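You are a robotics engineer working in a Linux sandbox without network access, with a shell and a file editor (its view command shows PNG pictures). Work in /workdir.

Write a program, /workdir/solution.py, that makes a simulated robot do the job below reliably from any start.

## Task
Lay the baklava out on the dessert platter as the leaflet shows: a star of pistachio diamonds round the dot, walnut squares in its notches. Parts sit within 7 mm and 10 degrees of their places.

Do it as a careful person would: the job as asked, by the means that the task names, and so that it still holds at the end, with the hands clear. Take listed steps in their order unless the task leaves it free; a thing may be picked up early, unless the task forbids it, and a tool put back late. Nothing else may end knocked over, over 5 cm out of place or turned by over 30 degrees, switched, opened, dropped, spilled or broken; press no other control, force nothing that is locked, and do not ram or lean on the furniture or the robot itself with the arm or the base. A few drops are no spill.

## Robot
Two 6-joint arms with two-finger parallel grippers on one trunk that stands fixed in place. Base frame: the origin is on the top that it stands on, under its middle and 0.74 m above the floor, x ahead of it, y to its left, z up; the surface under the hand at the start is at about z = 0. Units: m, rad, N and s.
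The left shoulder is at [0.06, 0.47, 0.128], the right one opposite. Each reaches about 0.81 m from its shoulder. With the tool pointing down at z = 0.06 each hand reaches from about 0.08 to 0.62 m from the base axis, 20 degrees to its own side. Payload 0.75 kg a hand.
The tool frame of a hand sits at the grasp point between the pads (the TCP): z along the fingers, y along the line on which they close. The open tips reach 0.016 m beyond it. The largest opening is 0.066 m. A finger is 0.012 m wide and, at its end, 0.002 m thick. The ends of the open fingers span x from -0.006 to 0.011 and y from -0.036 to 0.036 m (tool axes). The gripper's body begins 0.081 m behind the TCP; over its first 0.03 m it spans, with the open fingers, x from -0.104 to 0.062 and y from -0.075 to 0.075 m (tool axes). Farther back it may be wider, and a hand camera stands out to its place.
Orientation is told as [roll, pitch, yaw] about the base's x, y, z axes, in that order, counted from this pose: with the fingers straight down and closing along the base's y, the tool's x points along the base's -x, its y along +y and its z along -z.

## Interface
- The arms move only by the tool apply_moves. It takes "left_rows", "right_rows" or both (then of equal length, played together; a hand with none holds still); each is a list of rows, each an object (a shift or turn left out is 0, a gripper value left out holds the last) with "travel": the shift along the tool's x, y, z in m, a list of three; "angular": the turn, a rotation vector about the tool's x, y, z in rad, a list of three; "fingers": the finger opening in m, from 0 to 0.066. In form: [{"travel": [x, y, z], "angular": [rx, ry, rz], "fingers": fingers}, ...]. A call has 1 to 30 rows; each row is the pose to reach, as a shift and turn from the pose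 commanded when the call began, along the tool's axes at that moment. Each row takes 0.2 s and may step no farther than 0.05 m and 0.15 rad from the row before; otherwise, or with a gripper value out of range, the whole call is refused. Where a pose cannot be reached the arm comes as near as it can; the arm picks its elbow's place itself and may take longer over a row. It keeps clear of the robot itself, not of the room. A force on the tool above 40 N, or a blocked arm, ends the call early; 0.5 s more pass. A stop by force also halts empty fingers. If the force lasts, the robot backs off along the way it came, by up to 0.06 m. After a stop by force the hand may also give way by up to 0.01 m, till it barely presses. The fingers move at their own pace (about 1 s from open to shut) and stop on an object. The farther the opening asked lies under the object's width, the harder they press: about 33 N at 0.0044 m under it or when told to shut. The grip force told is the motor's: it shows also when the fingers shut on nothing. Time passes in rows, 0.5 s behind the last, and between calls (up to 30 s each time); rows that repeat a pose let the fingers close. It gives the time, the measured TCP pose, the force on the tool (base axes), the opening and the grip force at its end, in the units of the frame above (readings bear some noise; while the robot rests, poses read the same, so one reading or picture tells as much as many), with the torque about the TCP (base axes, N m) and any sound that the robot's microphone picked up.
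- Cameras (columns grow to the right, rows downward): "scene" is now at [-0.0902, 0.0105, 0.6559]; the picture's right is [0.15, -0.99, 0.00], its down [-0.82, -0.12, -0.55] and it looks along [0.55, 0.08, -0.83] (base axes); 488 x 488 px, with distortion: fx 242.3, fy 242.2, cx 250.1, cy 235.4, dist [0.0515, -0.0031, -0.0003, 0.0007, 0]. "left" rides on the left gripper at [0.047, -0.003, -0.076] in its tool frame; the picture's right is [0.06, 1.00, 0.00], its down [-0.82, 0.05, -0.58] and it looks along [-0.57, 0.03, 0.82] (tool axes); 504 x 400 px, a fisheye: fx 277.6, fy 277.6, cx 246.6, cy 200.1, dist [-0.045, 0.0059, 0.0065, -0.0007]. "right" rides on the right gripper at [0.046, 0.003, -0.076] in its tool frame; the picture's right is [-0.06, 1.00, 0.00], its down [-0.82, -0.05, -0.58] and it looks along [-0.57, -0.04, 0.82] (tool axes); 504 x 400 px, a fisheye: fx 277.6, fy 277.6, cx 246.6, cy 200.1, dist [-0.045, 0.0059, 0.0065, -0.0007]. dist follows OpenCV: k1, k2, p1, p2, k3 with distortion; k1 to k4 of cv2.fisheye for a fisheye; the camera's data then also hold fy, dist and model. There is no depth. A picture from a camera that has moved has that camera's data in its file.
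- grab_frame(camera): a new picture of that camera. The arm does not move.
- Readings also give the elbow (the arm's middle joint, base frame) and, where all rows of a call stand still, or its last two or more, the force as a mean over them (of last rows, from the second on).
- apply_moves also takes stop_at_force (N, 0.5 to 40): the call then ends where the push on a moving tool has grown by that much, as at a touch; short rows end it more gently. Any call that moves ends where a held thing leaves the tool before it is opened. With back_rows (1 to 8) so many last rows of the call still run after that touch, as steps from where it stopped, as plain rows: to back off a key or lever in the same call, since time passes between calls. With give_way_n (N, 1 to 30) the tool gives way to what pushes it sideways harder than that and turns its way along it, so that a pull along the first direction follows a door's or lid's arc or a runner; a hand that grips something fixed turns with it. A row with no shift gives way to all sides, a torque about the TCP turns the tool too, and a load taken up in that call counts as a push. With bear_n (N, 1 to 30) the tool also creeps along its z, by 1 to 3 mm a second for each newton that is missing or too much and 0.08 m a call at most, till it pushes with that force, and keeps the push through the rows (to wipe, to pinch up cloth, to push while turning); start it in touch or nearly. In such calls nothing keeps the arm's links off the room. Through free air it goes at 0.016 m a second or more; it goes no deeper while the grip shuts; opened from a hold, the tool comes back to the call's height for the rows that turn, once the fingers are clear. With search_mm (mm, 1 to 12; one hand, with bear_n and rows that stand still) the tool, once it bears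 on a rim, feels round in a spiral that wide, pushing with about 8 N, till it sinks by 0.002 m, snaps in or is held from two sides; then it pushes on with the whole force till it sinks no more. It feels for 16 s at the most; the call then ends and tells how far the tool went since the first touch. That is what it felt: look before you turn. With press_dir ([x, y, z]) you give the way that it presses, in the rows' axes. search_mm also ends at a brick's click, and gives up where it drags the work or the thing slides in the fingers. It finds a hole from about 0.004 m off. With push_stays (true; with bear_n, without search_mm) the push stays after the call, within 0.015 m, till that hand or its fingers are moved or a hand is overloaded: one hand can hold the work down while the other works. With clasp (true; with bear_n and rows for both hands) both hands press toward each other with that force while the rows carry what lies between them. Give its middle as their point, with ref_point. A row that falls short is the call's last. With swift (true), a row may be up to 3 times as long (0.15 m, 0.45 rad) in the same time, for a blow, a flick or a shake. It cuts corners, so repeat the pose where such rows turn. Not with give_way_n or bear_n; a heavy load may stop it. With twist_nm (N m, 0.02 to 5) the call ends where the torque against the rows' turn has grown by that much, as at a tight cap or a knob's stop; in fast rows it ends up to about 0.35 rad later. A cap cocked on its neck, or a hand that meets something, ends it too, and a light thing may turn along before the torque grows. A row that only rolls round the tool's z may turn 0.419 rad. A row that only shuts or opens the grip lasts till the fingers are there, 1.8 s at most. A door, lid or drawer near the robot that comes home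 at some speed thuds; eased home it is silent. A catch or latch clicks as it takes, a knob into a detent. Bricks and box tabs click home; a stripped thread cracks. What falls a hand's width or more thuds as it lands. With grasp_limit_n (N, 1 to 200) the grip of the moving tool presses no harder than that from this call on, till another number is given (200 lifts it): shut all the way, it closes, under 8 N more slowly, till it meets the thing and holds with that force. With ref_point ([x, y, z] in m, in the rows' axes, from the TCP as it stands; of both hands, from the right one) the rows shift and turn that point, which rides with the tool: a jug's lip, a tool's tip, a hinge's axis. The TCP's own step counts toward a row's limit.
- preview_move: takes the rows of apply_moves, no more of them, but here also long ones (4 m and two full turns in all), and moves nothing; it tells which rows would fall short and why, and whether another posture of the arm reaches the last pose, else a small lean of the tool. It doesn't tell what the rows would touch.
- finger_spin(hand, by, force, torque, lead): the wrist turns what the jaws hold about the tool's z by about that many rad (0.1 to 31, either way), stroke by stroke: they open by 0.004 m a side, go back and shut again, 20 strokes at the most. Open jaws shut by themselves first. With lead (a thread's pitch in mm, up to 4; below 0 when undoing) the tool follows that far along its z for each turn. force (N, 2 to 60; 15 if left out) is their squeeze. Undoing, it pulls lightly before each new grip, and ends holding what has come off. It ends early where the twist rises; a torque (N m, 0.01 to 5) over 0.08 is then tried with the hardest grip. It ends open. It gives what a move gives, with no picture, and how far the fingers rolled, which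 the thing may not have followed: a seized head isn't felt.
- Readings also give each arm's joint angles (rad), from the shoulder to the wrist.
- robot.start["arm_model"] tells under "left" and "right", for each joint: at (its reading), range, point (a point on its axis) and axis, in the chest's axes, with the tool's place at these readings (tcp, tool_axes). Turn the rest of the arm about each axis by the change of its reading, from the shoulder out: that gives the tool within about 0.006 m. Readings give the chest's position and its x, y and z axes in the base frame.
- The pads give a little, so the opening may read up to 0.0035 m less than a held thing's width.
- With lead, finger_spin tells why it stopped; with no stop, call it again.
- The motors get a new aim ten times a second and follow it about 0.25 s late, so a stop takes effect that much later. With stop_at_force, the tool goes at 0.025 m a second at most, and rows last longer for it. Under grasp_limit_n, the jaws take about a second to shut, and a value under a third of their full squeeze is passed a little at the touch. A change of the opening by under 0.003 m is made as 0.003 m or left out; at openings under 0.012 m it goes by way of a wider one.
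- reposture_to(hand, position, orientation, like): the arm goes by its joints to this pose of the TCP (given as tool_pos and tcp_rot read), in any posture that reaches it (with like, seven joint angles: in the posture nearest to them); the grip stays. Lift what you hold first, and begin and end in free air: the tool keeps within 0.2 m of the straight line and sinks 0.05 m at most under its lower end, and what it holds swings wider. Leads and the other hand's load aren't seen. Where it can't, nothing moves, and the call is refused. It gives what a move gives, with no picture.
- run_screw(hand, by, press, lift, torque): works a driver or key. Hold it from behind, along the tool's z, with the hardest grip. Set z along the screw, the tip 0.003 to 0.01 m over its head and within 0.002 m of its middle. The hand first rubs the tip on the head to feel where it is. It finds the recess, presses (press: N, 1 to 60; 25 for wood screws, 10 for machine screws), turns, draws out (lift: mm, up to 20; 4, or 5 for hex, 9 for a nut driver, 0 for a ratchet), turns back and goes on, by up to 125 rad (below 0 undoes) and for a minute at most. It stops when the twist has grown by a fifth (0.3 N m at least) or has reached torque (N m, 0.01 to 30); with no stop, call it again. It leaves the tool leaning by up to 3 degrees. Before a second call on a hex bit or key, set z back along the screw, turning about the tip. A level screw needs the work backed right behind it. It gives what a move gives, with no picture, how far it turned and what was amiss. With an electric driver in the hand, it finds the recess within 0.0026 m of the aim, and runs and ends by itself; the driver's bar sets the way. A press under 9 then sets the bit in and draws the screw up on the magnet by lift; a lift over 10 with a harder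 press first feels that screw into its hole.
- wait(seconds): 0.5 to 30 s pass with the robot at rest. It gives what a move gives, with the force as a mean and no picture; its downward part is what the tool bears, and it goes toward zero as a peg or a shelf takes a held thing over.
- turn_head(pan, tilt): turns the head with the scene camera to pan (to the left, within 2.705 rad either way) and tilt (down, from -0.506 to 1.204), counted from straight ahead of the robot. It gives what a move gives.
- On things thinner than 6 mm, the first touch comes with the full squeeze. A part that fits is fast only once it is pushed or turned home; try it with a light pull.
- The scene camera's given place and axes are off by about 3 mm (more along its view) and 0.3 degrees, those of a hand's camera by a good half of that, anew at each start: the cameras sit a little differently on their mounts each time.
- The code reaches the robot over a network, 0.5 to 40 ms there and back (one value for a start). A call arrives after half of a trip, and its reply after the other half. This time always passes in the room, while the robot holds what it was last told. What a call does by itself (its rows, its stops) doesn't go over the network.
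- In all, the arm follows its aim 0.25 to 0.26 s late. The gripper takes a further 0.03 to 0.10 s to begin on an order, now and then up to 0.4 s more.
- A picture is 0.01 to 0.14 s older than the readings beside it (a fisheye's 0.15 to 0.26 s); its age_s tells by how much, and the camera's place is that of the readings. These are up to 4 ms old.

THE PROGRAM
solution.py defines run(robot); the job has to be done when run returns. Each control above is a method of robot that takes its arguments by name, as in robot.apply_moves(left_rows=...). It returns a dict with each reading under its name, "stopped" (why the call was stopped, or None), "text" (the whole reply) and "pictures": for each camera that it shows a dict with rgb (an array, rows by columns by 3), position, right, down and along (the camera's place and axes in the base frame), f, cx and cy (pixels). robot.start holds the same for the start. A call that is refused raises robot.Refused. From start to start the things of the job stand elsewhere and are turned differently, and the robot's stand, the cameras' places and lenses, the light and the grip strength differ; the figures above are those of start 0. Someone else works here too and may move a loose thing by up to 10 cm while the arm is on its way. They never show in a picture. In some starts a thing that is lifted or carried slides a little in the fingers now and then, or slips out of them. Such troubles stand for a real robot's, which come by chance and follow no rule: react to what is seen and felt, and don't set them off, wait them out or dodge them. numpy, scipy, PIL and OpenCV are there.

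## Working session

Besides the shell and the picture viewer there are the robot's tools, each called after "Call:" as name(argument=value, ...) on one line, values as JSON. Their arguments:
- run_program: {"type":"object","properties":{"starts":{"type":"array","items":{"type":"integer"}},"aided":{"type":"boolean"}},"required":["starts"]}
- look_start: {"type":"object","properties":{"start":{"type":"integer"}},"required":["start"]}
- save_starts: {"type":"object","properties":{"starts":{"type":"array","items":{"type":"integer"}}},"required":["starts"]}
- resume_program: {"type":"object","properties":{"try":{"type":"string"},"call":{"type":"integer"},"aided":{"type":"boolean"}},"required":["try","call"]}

Start 0 reads:
time_s: 0.0
left_tool_pos: [0.3127, 0.1664, 0.2823]
left_tcp_rot: [0.016, 0.014, -0.005]
left_ft_force: [0.8, -0.4, -1.0]
left_ft_torque: [-0.01, -0.02, 0.01]
left_width: 0.0659
left_finger_force: 0.0
left_joint angles: [0.876, 0.161, 0.0, 1.183, 0.0, 1.819, 0.871]
left_elbow: [0.1282, 0.3879, 0.4149]
right_tool_pos: [0.2718, -0.0913, 0.208]
right_tcp_rot: [-0.017, 0.01, 0.007]
right_ft_force: [0.1, -0.6, 0.6]
right_ft_torque: [-0.02, 0.01, 0.04]
right_width: 0.0659
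right_finger_force: 0.1
right_joint angles: [1.061, 0.272, 0.0, 1.276, 0.0, 1.614, 1.052]
right_elbow: [0.1271, -0.349, 0.401]
chest position: [-0.0001, -0.0001, 0.1281]
chest axes: [[1.0, -0.0002, 0.0], [0.0002, 1.0, 0.0], [0.0, 0.0, 1.0]]
head pan, tilt: [0.148, 0.984]
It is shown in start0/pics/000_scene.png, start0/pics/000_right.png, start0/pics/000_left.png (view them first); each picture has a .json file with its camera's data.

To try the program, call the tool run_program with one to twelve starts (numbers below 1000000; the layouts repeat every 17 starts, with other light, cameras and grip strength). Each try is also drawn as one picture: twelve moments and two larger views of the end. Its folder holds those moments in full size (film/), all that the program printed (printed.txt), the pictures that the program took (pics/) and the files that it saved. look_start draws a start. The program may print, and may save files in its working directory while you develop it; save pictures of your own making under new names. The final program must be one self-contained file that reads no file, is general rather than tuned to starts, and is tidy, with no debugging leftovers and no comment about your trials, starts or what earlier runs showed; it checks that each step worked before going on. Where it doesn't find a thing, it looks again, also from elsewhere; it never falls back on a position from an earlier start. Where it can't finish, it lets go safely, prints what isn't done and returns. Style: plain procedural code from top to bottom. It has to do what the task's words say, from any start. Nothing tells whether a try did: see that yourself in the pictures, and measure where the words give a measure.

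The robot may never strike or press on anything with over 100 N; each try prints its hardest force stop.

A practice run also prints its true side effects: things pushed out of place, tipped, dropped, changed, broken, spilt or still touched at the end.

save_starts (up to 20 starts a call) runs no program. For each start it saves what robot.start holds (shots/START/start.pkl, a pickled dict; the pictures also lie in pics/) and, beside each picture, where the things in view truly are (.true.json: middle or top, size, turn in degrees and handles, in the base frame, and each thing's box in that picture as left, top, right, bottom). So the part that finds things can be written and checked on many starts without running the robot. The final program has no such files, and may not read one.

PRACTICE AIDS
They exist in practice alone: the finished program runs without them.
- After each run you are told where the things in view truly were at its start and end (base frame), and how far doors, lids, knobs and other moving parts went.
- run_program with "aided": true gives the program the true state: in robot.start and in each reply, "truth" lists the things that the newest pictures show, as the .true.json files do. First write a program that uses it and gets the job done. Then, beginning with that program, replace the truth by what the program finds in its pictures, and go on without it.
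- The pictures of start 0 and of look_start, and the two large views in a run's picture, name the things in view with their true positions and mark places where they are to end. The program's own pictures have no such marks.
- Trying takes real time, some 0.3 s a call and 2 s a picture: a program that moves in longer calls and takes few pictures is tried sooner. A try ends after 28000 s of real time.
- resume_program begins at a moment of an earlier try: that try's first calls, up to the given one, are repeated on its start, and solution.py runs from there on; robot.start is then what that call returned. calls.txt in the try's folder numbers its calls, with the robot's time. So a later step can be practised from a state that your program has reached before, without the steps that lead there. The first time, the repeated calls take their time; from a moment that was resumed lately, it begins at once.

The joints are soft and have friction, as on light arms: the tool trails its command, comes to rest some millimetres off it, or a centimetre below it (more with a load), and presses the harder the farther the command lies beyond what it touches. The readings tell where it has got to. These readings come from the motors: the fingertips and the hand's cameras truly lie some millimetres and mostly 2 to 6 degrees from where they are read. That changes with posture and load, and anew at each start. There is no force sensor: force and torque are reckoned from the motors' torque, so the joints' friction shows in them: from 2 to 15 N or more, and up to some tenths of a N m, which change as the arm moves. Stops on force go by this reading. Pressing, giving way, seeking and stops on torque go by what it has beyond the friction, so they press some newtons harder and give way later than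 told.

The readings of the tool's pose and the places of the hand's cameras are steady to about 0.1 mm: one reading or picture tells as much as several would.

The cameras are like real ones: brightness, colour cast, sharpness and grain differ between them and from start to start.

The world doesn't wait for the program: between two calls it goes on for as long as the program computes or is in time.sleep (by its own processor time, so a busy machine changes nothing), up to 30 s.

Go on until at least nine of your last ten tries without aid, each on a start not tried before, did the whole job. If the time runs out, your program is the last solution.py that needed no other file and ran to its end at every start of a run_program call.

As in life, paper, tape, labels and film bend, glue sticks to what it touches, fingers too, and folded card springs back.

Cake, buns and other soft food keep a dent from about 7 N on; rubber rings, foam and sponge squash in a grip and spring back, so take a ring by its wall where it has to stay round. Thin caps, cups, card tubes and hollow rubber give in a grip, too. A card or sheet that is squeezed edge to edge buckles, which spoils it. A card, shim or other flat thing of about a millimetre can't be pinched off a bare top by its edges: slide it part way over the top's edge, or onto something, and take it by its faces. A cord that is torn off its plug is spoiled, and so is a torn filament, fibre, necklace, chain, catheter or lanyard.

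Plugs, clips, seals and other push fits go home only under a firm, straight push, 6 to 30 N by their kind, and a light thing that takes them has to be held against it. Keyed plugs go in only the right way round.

```bash
cd /workdir; ls -laR . | head -60; cat start0/pics/*.json; nproc; python3 -V; pip list 2>/dev/null | head -50
```

```text
.:
total 16
drwxr-xr-x  4 agent agent 4096 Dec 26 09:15 .
drwxr-xr-x 22 root  root  4096 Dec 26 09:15 ..
drwxr-xr-x  2 agent agent 4096 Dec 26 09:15 pics
drwxr-xr-x  3 agent agent 4096 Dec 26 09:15 start0

./pics:
total 8
drwxr-xr-x 2 agent agent 4096 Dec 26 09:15 .
drwxr-xr-x 4 agent agent 4096 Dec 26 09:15 ..

./start0:
total 12
drwxr-xr-x 3 agent agent 4096 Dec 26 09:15 .
drwxr-xr-x 4 agent agent 4096 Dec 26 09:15 ..
drwxr-xr-x 2 agent agent 4096 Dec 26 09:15 pics

./start0/pics:
total 1048
drwxr-xr-x 2 agent agent   4096 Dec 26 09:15 .
drwxr-xr-x 3 agent agent   4096 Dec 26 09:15 ..
-rw-r--r-- 1 agent agent    274 Jan  1  1970 000_left.json
-rw-r--r-- 1 agent agent 351658 Jan  1  1970 000_left.png
-rw-r--r-- 1 agent agent    276 Jan  1  1970 000_right.json
-rw-r--r-- 1 agent agent 312511 Jan  1  1970 000_right.png
-rw-r--r-- 1 agent agent    276 Jan  1  1970 000_scene.json
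-rw-r--r-- 1 agent agent 382307 Jan  1  1970 000_scene.png
{"position": [0.2676, 0.1626, 0.3589], "right": [-0.0548, 0.9983, 0.0153], "down": [0.8242, 0.0366, 0.5651], "along": [0.5636, 0.0436, -0.8249], "f": 277.6, "cx": 246.6, "cy": 200.1, "fy": 277.6, "dist": [-0.045, 0.0059, 0.0065, -0.0007], "model": "fisheye", "age_s": 0.195}{"position": [0.2268, -0.0865, 0.2842], "right": [0.0536, 0.9984, -0.0197], "down": [0.8226, -0.0329, 0.5676], "along": [0.5661, -0.0467, -0.823], "f": 277.6, "cx": 246.6, "cy": 200.1, "fy": 277.6, "dist": [-0.045, 0.0059, 0.0065, -0.0007], "model": "fisheye", "age_s": 0.226}{"position": [-0.0902, 0.0105, 0.6559], "right": [0.1475, -0.9891, 0.0], "down": [-0.8238, -0.1229, -0.5533], "along": [0.5473, 0.0816, -0.833], "f": 242.3, "cx": 250.1, "cy": 235.4, "fy": 242.2, "dist": [0.0515, -0.0031, -0.0003, 0.0007, 0], "model": "radial", "age_s": 0.04}2
Python 3.13.15
```

View /workdir/start0/pics/000_scene.png

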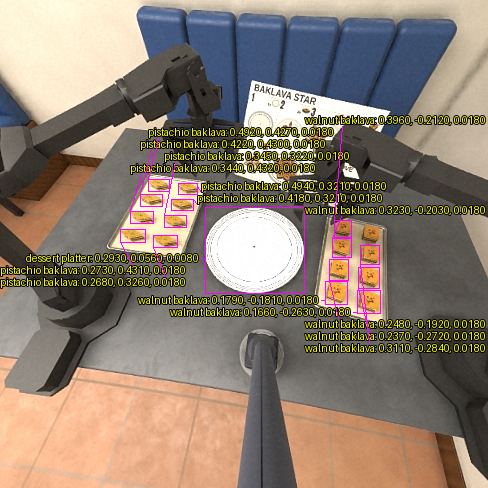

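View /workdir/start0/pics/000_right.png

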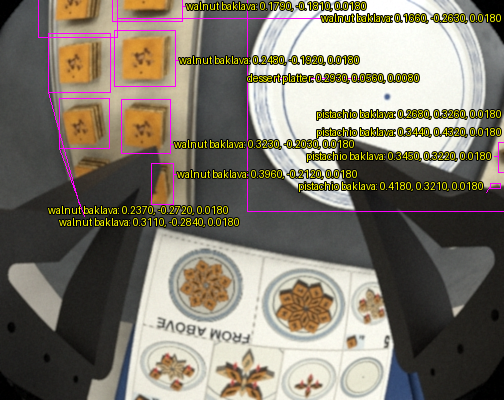

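View /workdir/start0/pics/000_left.png

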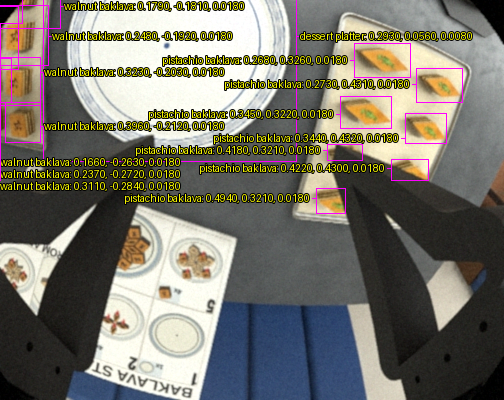

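Call:
save_starts(starts=[0,1,2,3,4,5,6,7,8,9,10,11,12,13,14,15,16])

```text
shots/0: start.pkl, pics/000_scene.true.json, pics/000_right.true.json, pics/000_left.true.json
shots/1: start.pkl, pics/000_scene.true.json, pics/000_right.true.json, pics/000_left.true.json
shots/2: start.pkl, pics/000_scene.true.json, pics/000_right.true.json, pics/000_left.true.json
shots/3: start.pkl, pics/000_scene.true.json, pics/000_right.true.json, pics/000_left.true.json
shots/4: start.pkl, pics/000_scene.true.json, pics/000_right.true.json, pics/000_left.true.json
shots/5: start.pkl, pics/000_scene.true.json, pics/000_right.true.json, pics/000_left.true.json
shots/6: start.pkl, pics/000_scene.true.json, pics/000_right.true.json, pics/000_left.true.json
shots/7: start.pkl, pics/000_scene.true.json, pics/000_right.true.json, pics/000_left.true.json
shots/8: start.pkl, pics/000_scene.true.json, pics/000_right.true.json, pics/000_left.true.json
shots/9: start.pkl, pics/000_scene.true.json, pics/000_right.true.json, pics/000_left.true.json
shots/10: start.pkl, pics/000_scene.true.json, pics/000_right.true.json, pics/000_left.true.json
shots/11: start.pkl, pics/000_scene.true.json, pics/000_right.true.json, pics/000_left.true.json
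shots/12: start.pkl, pics/000_scene.true.json, pics/000_right.true.json, pics/000_left.true.json
shots/13: start.pkl, pics/000_scene.true.json, pics/000_right.true.json, pics/000_left.true.json
shots/14: start.pkl, pics/000_scene.true.json, pics/000_right.true.json, pics/000_left.true.json
shots/15: start.pkl, pics/000_scene.true.json, pics/000_right.true.json, pics/000_left.true.json
shots/16: start.pkl, pics/000_scene.true.json, pics/000_right.true.json, pics/000_left.true.json
```

Call:
look_start(start=1)

```text
time_s: 0.0
left_tool_pos: [0.3424, 0.0823, 0.2069]
left_tcp_rot: [0.019, 0.016, -0.007]
left_ft_force: [0.3, -0.3, 1.2]
left_ft_torque: [-0.05, 0.0, 0.02]
left_width: 0.066
left_finger_force: 0.0
left_joint angles: [0.941, 0.461, 0.0, 0.99, 0.002, 1.716, 0.934]
left_elbow: [0.17, 0.3189, 0.37]
right_tool_pos: [0.3856, -0.3273, 0.2451]
right_tcp_rot: [-0.008, 0.016, 0.003]
right_ft_force: [0.5, -0.3, -0.3]
right_ft_torque: [-0.01, 0.01, -0.03]
right_width: 0.066
right_finger_force: 0.0
right_joint angles: [0.414, 0.0, 0.0, 1.515, -0.002, 1.644, 0.41]
right_elbow: [0.115, -0.446, 0.4281]
chest position: [0.0001, -0.0001, 0.1282]
chest axes: [[1.0, 0.0, 0.0], [0.0, 1.0, 0.0], [0.0, 0.0, 1.0]]
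head pan, tilt: [0.012, 1.086]
pictures: runs/002_start1/pics/000_scene.png, runs/002_start1/pics/000_right.png, runs/002_start1/pics/000_left.png
```

```bash
cd /workdir; ls shots/0 shots/0/pics; cat shots/0/pics/000_scene.true.json; echo; python3 -c "
import pickle,pprint
d=pickle.load(open('shots/0/start.pkl','rb'))
for k,v in d.items():
    if k=='pictures':
        for c,p in v.items(): print(c,{a:(b.shape if a=='rgb' else b) for a,b in p.items()})
    else: print(k, v)
"; python3 -c "import cv2,scipy,numpy,PIL;print(cv2.__version__,scipy.__version__,numpy.__version__,PIL.__version__)"; python3 -c "import matplotlib"; python3 -c "import torch"; python3 -c "import sklearn"; which gcc g++; free -g
```

```text
shots/0:
pics
start.pkl

shots/0/pics:
000_left.json
000_left.png
000_left.true.json
000_right.json
000_right.png
000_right.true.json
000_scene.json
000_scene.png
000_scene.true.json
{"time_s": 0.0, "things": [{"name": "dessert platter", "centre": [0.293, 0.056, 0.008], "size": [0.3, 0.3, 0.016], "yaw": 4.0, "tilt": 0, "foot_top_z": [0.0, 0.017], "box": [205, 207, 304, 293]}, {"name": "pistachio baklava", "centre": [0.273, 0.431, 0.018], "size": [0.071, 0.029, 0.028], "yaw": -91.0, "tilt": 0, "foot_top_z": [0.004, 0.032], "box": [120, 229, 145, 242]}, {"name": "pistachio baklava", "centre": [0.268, 0.326, 0.018], "size": [0.071, 0.029, 0.028], "yaw": -92.0, "tilt": 0, "foot_top_z": [0.004, 0.032], "box": [153, 235, 177, 247]}, {"name": "pistachio baklava", "centre": [0.344, 0.432, 0.018], "size": [0.071, 0.029, 0.028], "yaw": -96.0, "tilt": 0, "foot_top_z": [0.004, 0.032], "box": [130, 211, 153, 223]}, {"name": "pistachio baklava", "centre": [0.345, 0.322, 0.018], "size": [0.071, 0.029, 0.028], "yaw": -94.0, "tilt": 0, "foot_top_z": [0.004, 0.032], "box": [164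, 215, 186, 227]}, {"name": "pistachio baklava", "centre": [0.422, 0.43, 0.018], "size": [0.071, 0.029, 0.028], "yaw": -87.0, "tilt": 0, "foot_top_z": [0.004, 0.032], "box": [140, 194, 162, 206]}, {"name": "pistachio baklava", "centre": [0.418, 0.321, 0.018], "size": [0.071, 0.029, 0.028], "yaw": -91.0, "tilt": 0, "foot_top_z": [0.004, 0.032], "box": [171, 199, 193, 210]}, {"name": "pistachio baklava", "centre": [0.492, 0.427, 0.018], "size": [0.071, 0.029, 0.028], "yaw": -91.0, "tilt": 0, "foot_top_z": [0.004, 0.032], "box": [148, 179, 169, 191]}, {"name": "pistachio baklava", "centre": [0.494, 0.321, 0.018], "size": [0.071, 0.029, 0.028], "yaw": -96.0, "tilt": 0, "foot_top_z": [0.004, 0.032], "box": [178, 183, 197, 194]}, {"name": "walnut baklava", "centre": [0.179, -0.181, 0.018], "size": [0.042, 0.042, 0.028], "yaw": -101.0, "tilt": 0, "foot_top_z": [0.004, 0.032], "box": [325, 281, 347, 304]}, {"name": "walnut baklava", "centre": [0.166, -0.263, 0.018], "size": [0.042, 0.042, 0.028], "yaw": -103.0, "tilt": 0, "foot_top_z": [0.004, 0.032], "box": [357, 290, 380, 313]}, {"name": "walnut baklava", "centre": [0.248, -0.192, 0.018], "size": [0.042, 0.042, 0.028], "yaw": -98.0, "tilt": 0, "foot_top_z": [0.004, 0.032], "box": [329, 259, 348, 280]}, {"name": "walnut baklava", "centre": [0.237, -0.272, 0.018], "size": [0.042, 0.042, 0.028], "yaw": -100.0, "tilt": 0, "foot_top_z": [0.004, 0.032], "box": [358, 267, 379, 288]}, {"name": "walnut baklava", "centre": [0.323, -0.203, 0.018], "size": [0.042, 0.042, 0.028], "yaw": -102.0, "tilt": 0, "foot_top_z": [0.004, 0.032], "box": [332, 238, 351, 257]}, {"name": "walnut baklava", "centre": [0.311, -0.284, 0.018], "size": [0.042, 0.042, 0.028], "yaw": -96.0, "tilt": 0, "foot_top_z": [0.004, 0.032], "box": [360, 245, 379, 264]}, {"name":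 "walnut baklava", "centre": [0.396, -0.212, 0.018], "size": [0.042, 0.042, 0.028], "yaw": -96.0, "tilt": 0, "foot_top_z": [0.004, 0.032], "box": [334, 220, 351, 237]}]}
stopped None
text time_s: 0.0
left_tool_pos: [0.3127, 0.1664, 0.2823]
left_tcp_rot: [0.016, 0.014, -0.005]
left_ft_force: [0.8, -0.4, -1.0]
left_ft_torque: [-0.01, -0.02, 0.01]
left_width: 0.0659
left_finger_force: 0.0
left_joint angles: [0.876, 0.161, 0.0, 1.183, 0.0, 1.819, 0.871]
left_elbow: [0.1282, 0.3879, 0.4149]
right_tool_pos: [0.2718, -0.0913, 0.208]
right_tcp_rot: [-0.017, 0.01, 0.007]
right_ft_force: [0.1, -0.6, 0.6]
right_ft_torque: [-0.02, 0.01, 0.04]
right_width: 0.0659
right_finger_force: 0.1
right_joint angles: [1.061, 0.272, 0.0, 1.276, 0.0, 1.614, 1.052]
right_elbow: [0.1271, -0.349, 0.401]
chest position: [-0.0001, -0.0001, 0.1281]
chest axes: [[1.0, -0.0002, 0.0], [0.0002, 1.0, 0.0], [0.0, 0.0, 1.0]]
head pan, tilt: [0.148, 0.984]
time_s 0.0
left_tool_pos [0.3127, 0.1664, 0.2823]
left_tcp_rot [0.016, 0.014, -0.005]
left_ft_force [0.8, -0.4, -1.0]
left_ft_torque [-0.01, -0.02, 0.01]
left_width 0.0659
left_finger_force 0.0
left_joint angles [0.876, 0.161, 0.0, 1.183, 0.0, 1.819, 0.871]
left_elbow [0.1282, 0.3879, 0.4149]
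right_tool_pos [0.2718, -0.0913, 0.208]
right_tcp_rot [-0.017, 0.01, 0.007]
right_ft_force [0.1, -0.6, 0.6]
right_ft_torque [-0.02, 0.01, 0.04]
right_width 0.0659
right_finger_force 0.1
right_joint angles [1.061, 0.272, 0.0, 1.276, 0.0, 1.614, 1.052]
right_elbow [0.1271, -0.349, 0.401]
chest position [-0.0001, -0.0001, 0.1281]
chest axes [[1.0, -0.0002, 0.0], [0.0002, 1.0, 0.0], [0.0, 0.0, 1.0]]
head pan, tilt [0.148, 0.984]
scene {'position': array([-0.0902,  0.0105,  0.6559]), 'right': array([ 0.1475, -0.9891,  0.    ]), 'down': array([-0.8238, -0.1229, -0.5533]), 'along': array([ 0.5473,  0.0816, -0.833 ]), 'f': 242.3, 'cx': 250.1, 'cy': 235.4, 'fy': 242.2, 'dist': array([ 0.0515, -0.0031, -0.0003,  0.0007,  0.    ]), 'model': 'radial', 'age_s': 0.04, 'rgb': (488, 488, 3)}
right {'position': array([ 0.2268, -0.0865,  0.2842]), 'right': array([ 0.0536,  0.9984, -0.0197]), 'down': array([ 0.8226, -0.0329,  0.5676]), 'along': array([ 0.5661, -0.0467, -0.823 ]), 'f': 277.6, 'cx': 246.6, 'cy': 200.1, 'fy': 277.6, 'dist': array([-0.045 ,  0.0059,  0.0065, -0.0007]), 'model': 'fisheye', 'age_s': 0.226, 'rgb': (400, 504, 3)}
left {'position': array([0.2676, 0.1626, 0.3589]), 'right': array([-0.0548,  0.9983,  0.0153]), 'down': array([0.8242, 0.0366, 0.5651]), 'along': array([ 0.5636,  0.0436, -0.8249]), 'f': 277.6, 'cx': 246.6, 'cy': 200.1, 'fy': 277.6, 'dist': array([-0.045 ,  0.0059,  0.0065, -0.0007]), 'model': 'fisheye', 'age_s': 0.195, 'rgb': (400, 504, 3)}
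arm_model {'left': {'at': [0.87633, 0.16074, 0.0, 1.18368, 0.00052, 1.81828, 0.87127], 'range': [[-3.05433, 3.05433], [-1.81514, 1.22173], [0.0, 0.0], [0.03491, 3.10669], [-3.05433, 3.05433], [-1.8326, 2.19911], [-3.05433, 3.05433]], 'point': [[0.06, 0.47, -0.048], [0.06, 0.47, 0.0], [0.06, 0.47, 0.0], [0.1284, 0.3879, 0.2866], [0.2531, 0.2382, 0.3315], [0.3155, 0.1633, 0.354], [0.314, 0.165, 0.2492]], 'axis': [[0.0, 0.0, -1.0], [0.7684, 0.64, 0.0], [0.0, 0.0, 0.0], [0.7684, 0.64, 0.0], [-0.6237, 0.7488, -0.2244], [0.7684, 0.6399, -0.0005], [0.0139, -0.0159, 0.9998]], 'slides': [False, False, False, False, False, False, False], 'tcp': [0.3128, 0.1665, 0.1543], 'tool_axes': [[-0.9999, 0.0043, 0.0132], [0.0045, 0.9999, 0.0158], [-0.0131, 0.0159, -0.9998]]}, 'right': {'at': [1.06046, 0.27279, 0.0, 1.27496, 0.00035, 1.6146, 1.05296], 'range': [[-3.05433, 3.05433], [-1.81514, 1.22173], [0.0, 0.0], [0.03491, 3.10669], [-3.05433, 3.05433], [-1.8326, 2.19911], [-3.05433, 3.05433]], 'point': [[0.06, -0.47, -0.048], [0.06, -0.47, 0.0], [0.06, -0.47, 0.0], [0.1275, -0.3494, 0.2729], [0.2251, -0.1749, 0.2775], [0.274, -0.0877, 0.2798], [0.2729, -0.0896, 0.1751]], 'axis': [[0.0, 0.0, 1.0], [-0.8726, 0.4884, 0.0], [0.0, 0.0, 0.0], [-0.8726, 0.4884, 0.0], [0.4883, 0.8724, 0.0229], [-0.8726, 0.4884, 0.0004], [-0.0105, -0.018, -0.9998]], 'slides': [False, False, False, False, False, False, False], 'tcp': [0.272, -0.0913, 0.0801], 'tool_axes': [[-0.9999, -0.0067, 0.0098], [-0.0069, 0.9998, -0.0179], [-0.0097, -0.018, -0.9998]]}}
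4.12.0 1.16.1 2.3.5 12.3.0
               total        used        free      shared  buff/cache   available
Mem:               3           0           3           0           0           3
Swap:              0           0           0Traceback (most recent call last):
  File "<string>", line 1, in <module>
    import matplotlib
ModuleNotFoundError: No module named 'matplotlib'
Traceback (most recent call last):
  File "<string>", line 1, in <module>
    import torch
ModuleNotFoundError: No module named 'torch'
Traceback (most recent call last):
  File "<string>", line 1, in <module>
    import sklearn
ModuleNotFoundError: No module named 'sklearn'
which: no gcc in (/usr/local/sbin:/usr/local/bin:/usr/sbin:/usr/bin:/sbin:/bin)
which: no g++ in (/usr/local/sbin:/usr/local/bin:/usr/sbin:/usr/bin:/sbin:/bin)
```

```bash
cd /workdir; mkdir -p v; python3 -c "
import pickle,cv2,numpy as np
ims=[]
for s in range(17):
    d=pickle.load(open(f'shots/{s}/start.pkl','rb'))
    im=d['pictures']['scene']['rgb'][:,:,::-1].copy()
    cv2.putText(im,str(s),(5,30),0,1,(0,0,255),2)
    ims.append(im); print(s,im.shape)
ims.append(ims[0]*0)
for k in range(3):
    cv2.imwrite(f'v/sc{k}.png',np.vstack([np.hstack(ims[6*k:6*k+3]),np.hstack(ims[6*k+3:6*k+6])]))
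"
```

```text
0 (488, 488, 3)
1 (488, 488, 3)
2 (488, 488, 3)
3 (488, 488, 3)
4 (488, 488, 3)
5 (488, 488, 3)
6 (488, 488, 3)
7 (488, 488, 3)
8 (488, 488, 3)
9 (488, 488, 3)
10 (488, 488, 3)
11 (488, 488, 3)
12 (488, 488, 3)
13 (488, 488, 3)
14 (488, 488, 3)
15 (488, 488, 3)
16 (488, 488, 3)
```

View /workdir/v/sc0.png

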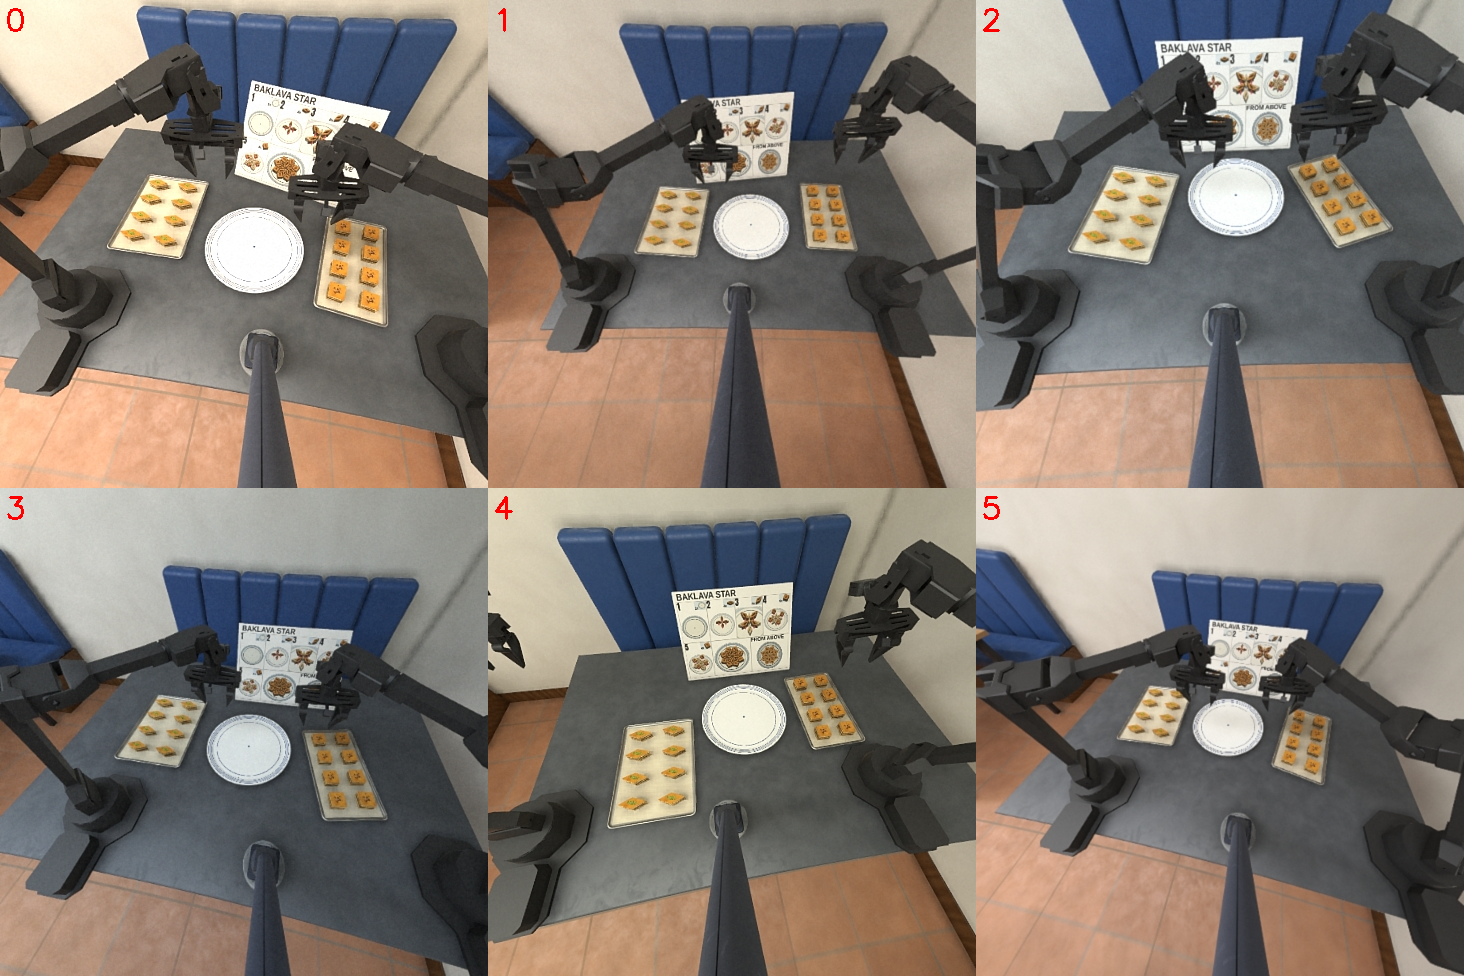

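View /workdir/v/sc1.png

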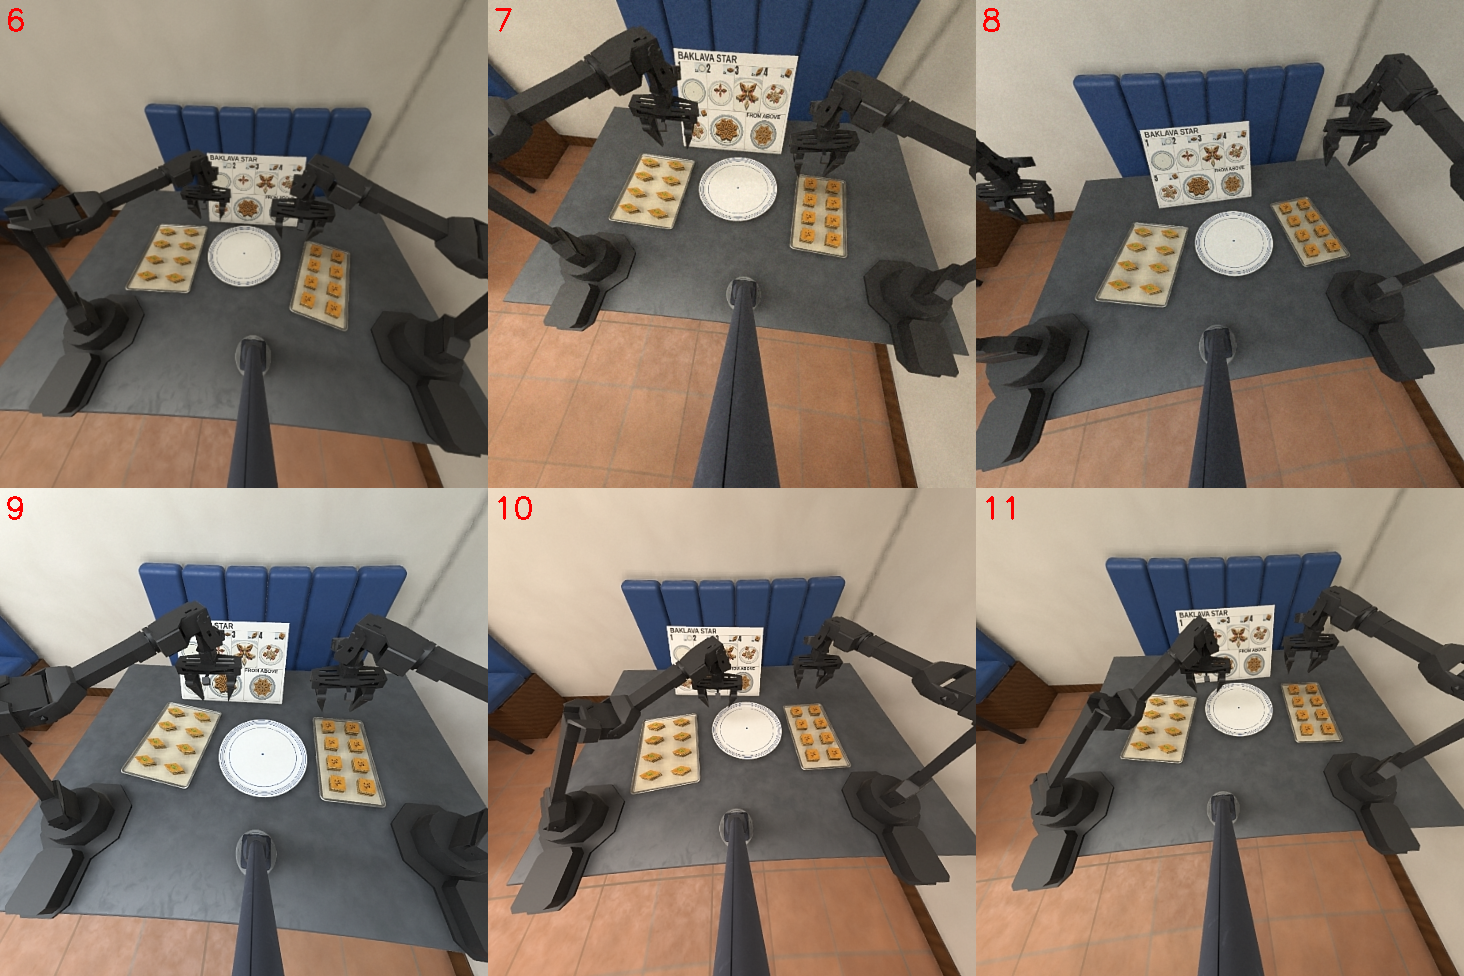

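View /workdir/v/sc2.png

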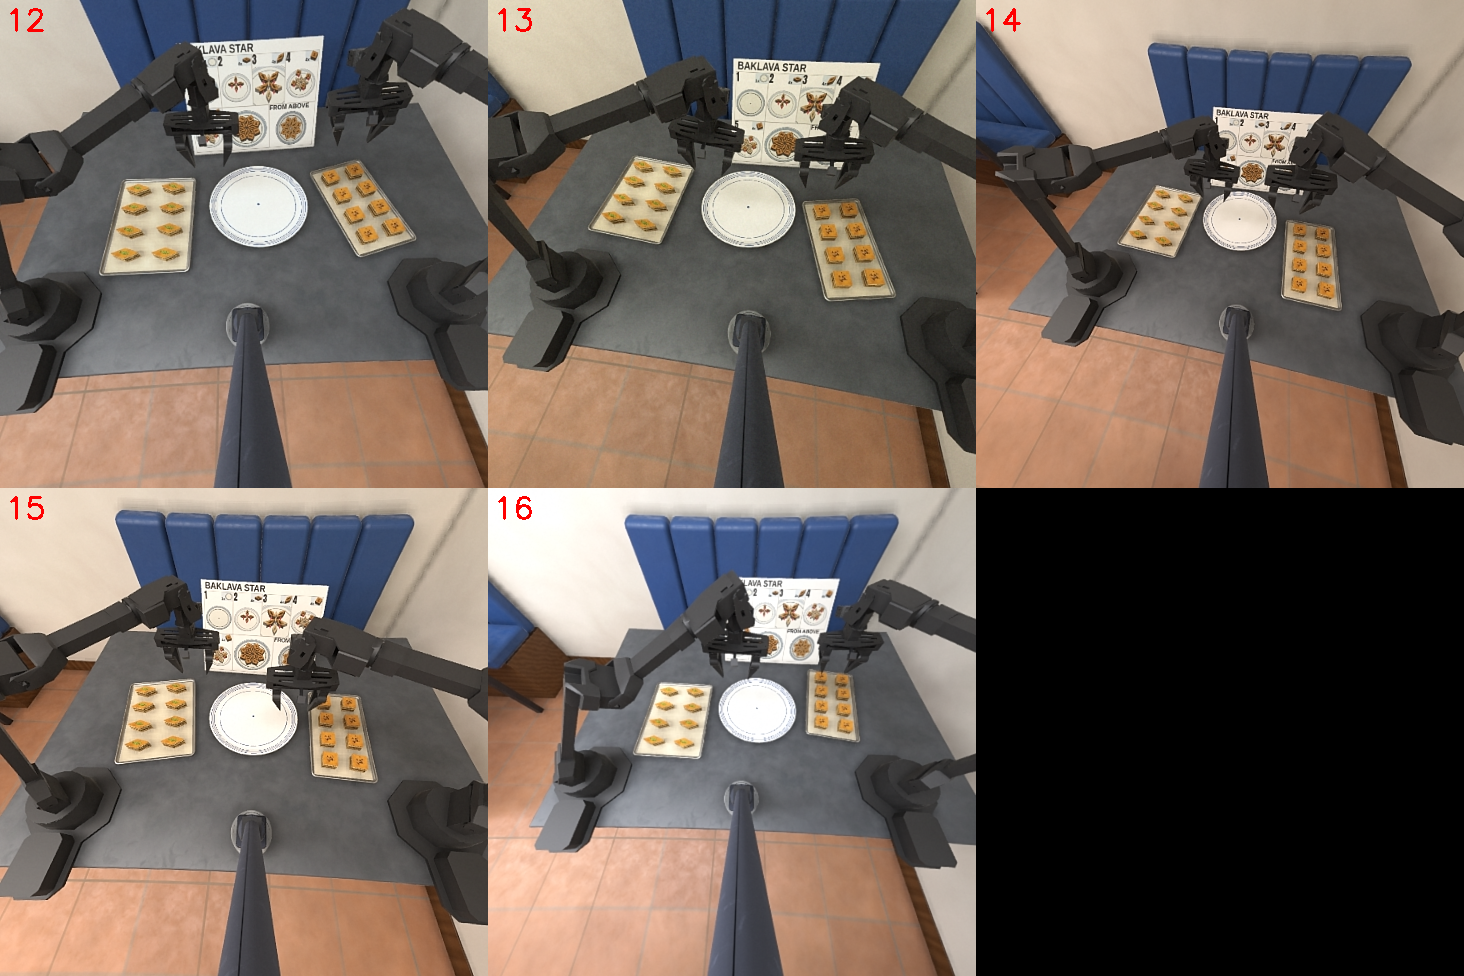

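```bash
cd /workdir; python3 -c "
import json,glob
for s in range(17):
    th={}
    for c in ['scene','left','right']:
        for t in json.load(open(f'shots/{s}/pics/000_{c}.true.json'))['things']:
            th[(t['name'],tuple(t['centre']))]=t
    import collections
    cnt=collections.Counter((k[0],tuple(t['size'])) for k,t in th.items())
    pl=[t for t in th.values() if 'platter' in t['name']]
    print(s,dict(cnt),pl[0]['centre'],pl[0]['yaw'])
    for n in ['pist','wal']:
        import numpy as np
        a=np.array([t['centre']+[t['yaw']] for t in th.values() if n in t['name']])
        print('    ',n,a.min(0),a.max(0))
"
python3 -c "
import pickle,cv2,numpy as np
ims=[]
for s in range(17):
    d=pickle.load(open(f'shots/{s}/start.pkl','rb'))
    print(s,[(c,p['rgb'].shape[:2],p['f'],p['cx'],p['cy'],p['model'],p['dist'].round(3).tolist()) for c,p in d['pictures'].items() if c!='left'], d['pictures']['scene']['position'])
    for c in ['left','right']:
        im=d['pictures'][c]['rgb'][:,:,::-1].copy()
        im=cv2.resize(im,(504,400))
        cv2.putText(im,str(s),(5,30),0,1,(0,0,255),2)
        ims.append(im)
for k in range(3):
    cv2.imwrite(f'v/h{k}.png',np.vstack([np.hstack(ims[9*k+3*j:9*k+3*j+3]) for j in range(3)]))
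"
```

```text
0 {('dessert platter', (0.3, 0.3, 0.016)): 1, ('pistachio baklava', (0.071, 0.029, 0.028)): 8, ('walnut baklava', (0.042, 0.042, 0.028)): 7} [0.293, 0.056, 0.008] 4.0
     pist [ 2.68e-01  3.21e-01  1.80e-02 -9.60e+01] [ 4.94e-01  4.32e-01  1.80e-02 -8.70e+01]
     wal [ 1.66e-01 -2.84e-01  1.80e-02 -1.03e+02] [ 3.96e-01 -1.81e-01  1.80e-02 -9.60e+01]
1 {('dessert platter', (0.3, 0.3, 0.016)): 1, ('pistachio baklava', (0.071, 0.029, 0.028)): 8, ('walnut baklava', (0.042, 0.042, 0.028)): 7} [0.292, -0.044, 0.008] 89.0
     pist [ 2.02e-01  2.03e-01  1.80e-02 -9.80e+01] [ 4.30e-01  3.22e-01  1.80e-02 -9.00e+01]
     wal [ 2.35e-01 -3.94e-01  1.80e-02 -9.80e+01] [ 4.59e-01 -3.04e-01  1.80e-02 -9.00e+01]
2 {('dessert platter', (0.3, 0.3, 0.016)): 1, ('pistachio baklava', (0.071, 0.029, 0.028)): 8, ('walnut baklava', (0.042, 0.042, 0.028)): 7} [0.397, -0.046, 0.008] -90.0
     pist [ 2.27e-01  2.08e-01  1.80e-02 -1.06e+02] [ 4.65e-01  3.54e-01  1.80e-02 -9.70e+01]
     wal [ 2.66e-01 -4.32e-01  1.80e-02 -7.70e+01] [ 4.75e-01 -2.84e-01  1.80e-02 -6.90e+01]
3 {('dessert platter', (0.3, 0.3, 0.016)): 1, ('pistachio baklava', (0.071, 0.029, 0.028)): 8, ('walnut baklava', (0.042, 0.042, 0.028)): 7} [0.346, 0.103, 0.008] -93.0
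     pist [ 2.66e-01  3.79e-01  1.80e-02 -9.40e+01] [ 4.92e-01  4.89e-01  1.80e-02 -8.60e+01]
     wal [ 2.00e-01 -2.73e-01  1.80e-02 -8.30e+01] [ 4.14e-01 -1.43e-01  1.80e-02 -7.50e+01]
4 {('dessert platter', (0.3, 0.3, 0.016)): 1, ('pistachio baklava', (0.071, 0.029, 0.028)): 8, ('walnut baklava', (0.042, 0.042, 0.028)): 7} [0.335, -0.1, 0.008] -93.0
     pist [ 8.30e-02  1.45e-01  1.80e-02 -9.60e+01] [ 3.08e-01  2.56e-01  1.80e-02 -8.70e+01]
     wal [ 2.23e-01 -4.32e-01  1.80e-02 -9.30e+01] [ 4.43e-01 -3.41e-01  1.80e-02 -8.50e+01]
5 {('dessert platter', (0.3, 0.3, 0.016)): 1, ('pistachio baklava', (0.071, 0.029, 0.028)): 8, ('walnut baklava', (0.042, 0.042, 0.028)): 7} [0.391, 0.106, 0.008] -90.0
     pist [ 2.86e-01  3.68e-01  1.80e-02 -9.10e+01] [ 5.14e-01  4.87e-01  1.80e-02 -8.30e+01]
     wal [ 2.63e-01 -2.58e-01  1.80e-02 -1.06e+02] [ 4.95e-01 -1.47e-01  1.80e-02 -9.90e+01]
6 {('dessert platter', (0.3, 0.3, 0.016)): 1, ('pistachio baklava', (0.071, 0.029, 0.028)): 8, ('walnut baklava', (0.042, 0.042, 0.028)): 7} [0.363, 0.056, 0.008] -88.0
     pist [ 2.29e-01  2.99e-01  1.80e-02 -9.50e+01] [ 4.54e-01  4.09e-01  1.80e-02 -8.60e+01]
     wal [ 1.51e-01 -3.01e-01  1.80e-02 -1.12e+02] [ 3.86e-01 -1.80e-01  1.80e-02 -1.04e+02]
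7 {('dessert platter', (0.3, 0.3, 0.016)): 1, ('pistachio baklava', (0.071, 0.029, 0.028)): 8, ('walnut baklava', (0.042, 0.042, 0.028)): 7} [0.402, 0.059, 0.008] -89.0
     pist [ 2.50e-01  3.16e-01  1.80e-02 -9.80e+01] [ 4.78e-01  4.34e-01  1.80e-02 -8.90e+01]
     wal [ 2.10e-01 -2.92e-01  1.80e-02 -1.00e+02] [ 4.37e-01 -1.96e-01  1.80e-02 -9.20e+01]
8 {('dessert platter', (0.3, 0.3, 0.016)): 1, ('pistachio baklava', (0.071, 0.029, 0.028)): 8, ('walnut baklava', (0.042, 0.042, 0.028)): 7} [0.349, -0.106, 0.008] -91.0
     pist [ 1.94e-01  1.38e-01  1.80e-02 -1.10e+02] [ 4.36e-01  2.98e-01  1.80e-02 -1.01e+02]
     wal [ 2.55e-01 -4.61e-01  1.80e-02 -8.90e+01] [ 4.73e-01 -3.53e-01  1.80e-02 -8.10e+01]
9 {('dessert platter', (0.3, 0.3, 0.016)): 1, ('pistachio baklava', (0.071, 0.029, 0.028)): 8, ('walnut baklava', (0.042, 0.042, 0.028)): 7} [0.295, -0.01, 0.008] 90.0
     pist [ 2.18e-01  2.29e-01  1.80e-02 -1.06e+02] [ 4.56e-01  3.75e-01  1.80e-02 -9.70e+01]
     wal [ 1.97e-01 -3.28e-01  1.80e-02 -9.70e+01] [ 4.20e-01 -2.39e-01  1.80e-02 -8.90e+01]
10 {('dessert platter', (0.3, 0.3, 0.016)): 1, ('pistachio baklava', (0.071, 0.029, 0.028)): 8, ('walnut baklava', (0.042, 0.042, 0.028)): 7} [0.377, -0.062, 0.008] -90.0
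     pist [ 1.81e-01  1.92e-01  1.80e-02 -8.70e+01] [ 4.15e-01  3.26e-01  1.80e-02 -7.90e+01]
     wal [ 2.29e-01 -3.84e-01  1.80e-02 -9.30e+01] [ 4.49e-01 -2.94e-01  1.80e-02 -8.60e+01]
11 {('dessert platter', (0.3, 0.3, 0.016)): 1, ('pistachio baklava', (0.071, 0.029, 0.028)): 8, ('walnut baklava', (0.042, 0.042, 0.028)): 7} [0.411, -0.097, 0.008] -87.0
     pist [ 2.25e-01  1.62e-01  1.80e-02 -1.04e+02] [ 4.62e-01  3.01e-01  1.80e-02 -9.50e+01]
     wal [ 2.66e-01 -4.45e-01  1.80e-02 -9.70e+01] [ 4.89e-01 -3.57e-01  1.80e-02 -8.90e+01]
12 {('dessert platter', (0.3, 0.3, 0.016)): 1, ('pistachio baklava', (0.071, 0.029, 0.028)): 8, ('walnut baklava', (0.042, 0.042, 0.028)): 7} [0.36, -0.047, 0.008] -89.0
     pist [ 1.97e-01  2.12e-01  1.80e-02 -9.40e+01] [ 4.22e-01  3.22e-01  1.80e-02 -8.60e+01]
     wal [ 2.33e-01 -4.24e-01  1.80e-02 -7.90e+01] [ 4.44e-01 -2.82e-01  1.80e-02 -7.10e+01]
13 {('dessert platter', (0.3, 0.3, 0.016)): 1, ('pistachio baklava', (0.071, 0.029, 0.028)): 8, ('walnut baklava', (0.042, 0.042, 0.028)): 7} [0.382, 0.05, 0.008] -89.0
     pist [ 2.60e-01  3.29e-01  1.80e-02 -9.90e+01] [ 4.90e-01  4.52e-01  1.80e-02 -9.10e+01]
     wal [ 1.72e-01 -3.07e-01  1.80e-02 -8.30e+01] [ 3.87e-01 -1.79e-01  1.80e-02 -7.50e+01]
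14 {('dessert platter', (0.3, 0.3, 0.016)): 1, ('pistachio baklava', (0.071, 0.029, 0.028)): 8, ('walnut baklava', (0.042, 0.042, 0.028)): 7} [0.396, 0.052, 0.008] -90.0
     pist [ 2.27e-01  3.01e-01  1.80e-02 -9.80e+01] [ 4.56e-01  4.21e-01  1.80e-02 -9.00e+01]
     wal [ 1.55e-01 -2.68e-01  1.80e-02 -9.60e+01] [ 3.77e-01 -1.82e-01  1.80e-02 -8.80e+01]
15 {('dessert platter', (0.3, 0.3, 0.016)): 1, ('pistachio baklava', (0.071, 0.029, 0.028)): 8, ('walnut baklava', (0.042, 0.042, 0.028)): 7} [0.366, 0.007, 0.008] 179.0
     pist [ 2.35e-01  2.53e-01  1.80e-02 -8.50e+01] [ 4.71e-01  3.95e-01  1.80e-02 -7.60e+01]
     wal [ 2.03e-01 -3.17e-01  1.80e-02 -9.80e+01] [ 4.28e-01 -2.25e-01  1.80e-02 -9.10e+01]
16 {('dessert platter', (0.3, 0.3, 0.016)): 1, ('pistachio baklava', (0.071, 0.029, 0.028)): 8, ('walnut baklava', (0.042, 0.042, 0.028)): 7} [0.341, -0.053, 0.008] -88.0
     pist [ 1.78e-01  1.96e-01  1.80e-02 -9.60e+01] [ 4.03e-01  3.09e-01  1.80e-02 -8.80e+01]
     wal [ 2.64e-01 -3.93e-01  1.80e-02 -1.04e+02] [ 4.94e-01 -2.87e-01  1.80e-02 -9.60e+01]
0 [('scene', (488, 488), 242.3, 250.1, 235.4, 'radial', [0.052, -0.003, -0.0, 0.001, 0.0]), ('right', (400, 504), 277.6, 246.6, 200.1, 'fisheye', [-0.045, 0.006, 0.006, -0.001])] [-0.0902  0.0105  0.6559]
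1 [('scene', (488, 488), 183.4, 250.1, 235.4, 'radial', [0.052, -0.003, -0.0, 0.001, 0.0]), ('right', (400, 504), 277.6, 246.6, 200.1, 'fisheye', [-0.045, 0.006, 0.006, -0.001])] [-0.0959  0.0007  0.6491]
2 [('scene', (488, 488), 251.3, 250.1, 235.4, 'radial', [0.052, -0.003, -0.0, 0.001, 0.0]), ('right', (400, 504), 277.6, 246.6, 200.1, 'fisheye', [-0.045, 0.006, 0.006, -0.001])] [-0.095  -0.0016  0.65  ]
3 [('scene', (488, 488), 215.3, 250.1, 235.4, 'radial', [0.052, -0.003, -0.0, 0.001, 0.0]), ('right', (400, 504), 277.6, 246.6, 200.1, 'fisheye', [-0.045, 0.006, 0.006, -0.001])] [-0.0845  0.014   0.6638]
4 [('scene', (488, 488), 217.5, 250.1, 235.4, 'radial', [0.052, -0.003, -0.0, 0.001, 0.0]), ('right', (400, 504), 277.6, 246.6, 200.1, 'fisheye', [-0.045, 0.006, 0.006, -0.001])] [-0.0916 -0.0111  0.6544]
5 [('scene', (488, 488), 188.4, 250.1, 235.4, 'radial', [0.052, -0.003, -0.0, 0.001, 0.0]), ('right', (400, 504), 277.6, 246.6, 200.1, 'fisheye', [-0.045, 0.006, 0.006, -0.001])] [-0.087   0.015   0.6607]
6 [('scene', (488, 488), 188.7, 250.1, 235.4, 'radial', [0.052, -0.003, -0.0, 0.001, 0.0]), ('right', (400, 504), 277.6, 246.6, 200.1, 'fisheye', [-0.045, 0.006, 0.006, -0.001])] [-0.0837  0.0047  0.6633]
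7 [('scene', (488, 488), 202.3, 250.1, 235.4, 'radial', [0.052, -0.003, -0.0, 0.001, 0.0]), ('right', (400, 504), 277.6, 246.6, 200.1, 'fisheye', [-0.045, 0.006, 0.006, -0.001])] [-0.0993  0.0066  0.6464]
8 [('scene', (488, 488), 202.0, 250.1, 235.4, 'radial', [0.052, -0.003, -0.0, 0.001, 0.0]), ('right', (400, 504), 277.6, 246.6, 200.1, 'fisheye', [-0.045, 0.006, 0.006, -0.001])] [-0.0879 -0.0108  0.6586]
9 [('scene', (488, 488), 216.5, 250.1, 235.4, 'radial', [0.052, -0.003, -0.0, 0.001, 0.0]), ('right', (400, 504), 277.6, 246.6, 200.1, 'fisheye', [-0.045, 0.006, 0.006, -0.001])] [-0.0845  0.0047  0.6622]
10 [('scene', (488, 488), 183.1, 250.1, 235.4, 'radial', [0.052, -0.003, -0.0, 0.001, 0.0]), ('right', (400, 504), 277.6, 246.6, 200.1, 'fisheye', [-0.045, 0.006, 0.006, -0.001])] [-0.086  -0.0036  0.6601]
11 [('scene', (488, 488), 181.3, 250.1, 235.4, 'radial', [0.052, -0.003, -0.0, 0.001, 0.0]), ('right', (400, 504), 277.6, 246.6, 200.1, 'fisheye', [-0.045, 0.006, 0.006, -0.001])] [-0.0901 -0.0055  0.6553]
12 [('scene', (488, 488), 254.2, 250.1, 235.4, 'radial', [0.052, -0.003, -0.0, 0.001, 0.0]), ('right', (400, 504), 277.6, 246.6, 200.1, 'fisheye', [-0.045, 0.006, 0.006, -0.001])] [-0.0952 -0.0028  0.6498]
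13 [('scene', (488, 488), 245.2, 250.1, 235.4, 'radial', [0.052, -0.003, -0.0, 0.001, 0.0]), ('right', (400, 504), 277.6, 246.6, 200.1, 'fisheye', [-0.045, 0.006, 0.006, -0.001])] [-0.0941  0.0098  0.6515]
14 [('scene', (488, 488), 195.2, 250.1, 235.4, 'radial', [0.052, -0.003, -0.0, 0.001, 0.0]), ('right', (400, 504), 277.6, 246.6, 200.1, 'fisheye', [-0.045, 0.006, 0.006, -0.001])] [-0.0921  0.0133  0.6543]
15 [('scene', (488, 488), 229.7, 250.1, 235.4, 'radial', [0.052, -0.003, -0.0, 0.001, 0.0]), ('right', (400, 504), 277.6, 246.6, 200.1, 'fisheye', [-0.045, 0.006, 0.006, -0.001])] [-0.0895  0.0025  0.6557]
16 [('scene', (488, 488), 194.0, 250.1, 235.4, 'radial', [0.052, -0.003, -0.0, 0.001, 0.0]), ('right', (400, 504), 277.6, 246.6, 200.1, 'fisheye', [-0.045, 0.006, 0.006, -0.001])] [-0.0937  0.0021  0.6512]
```

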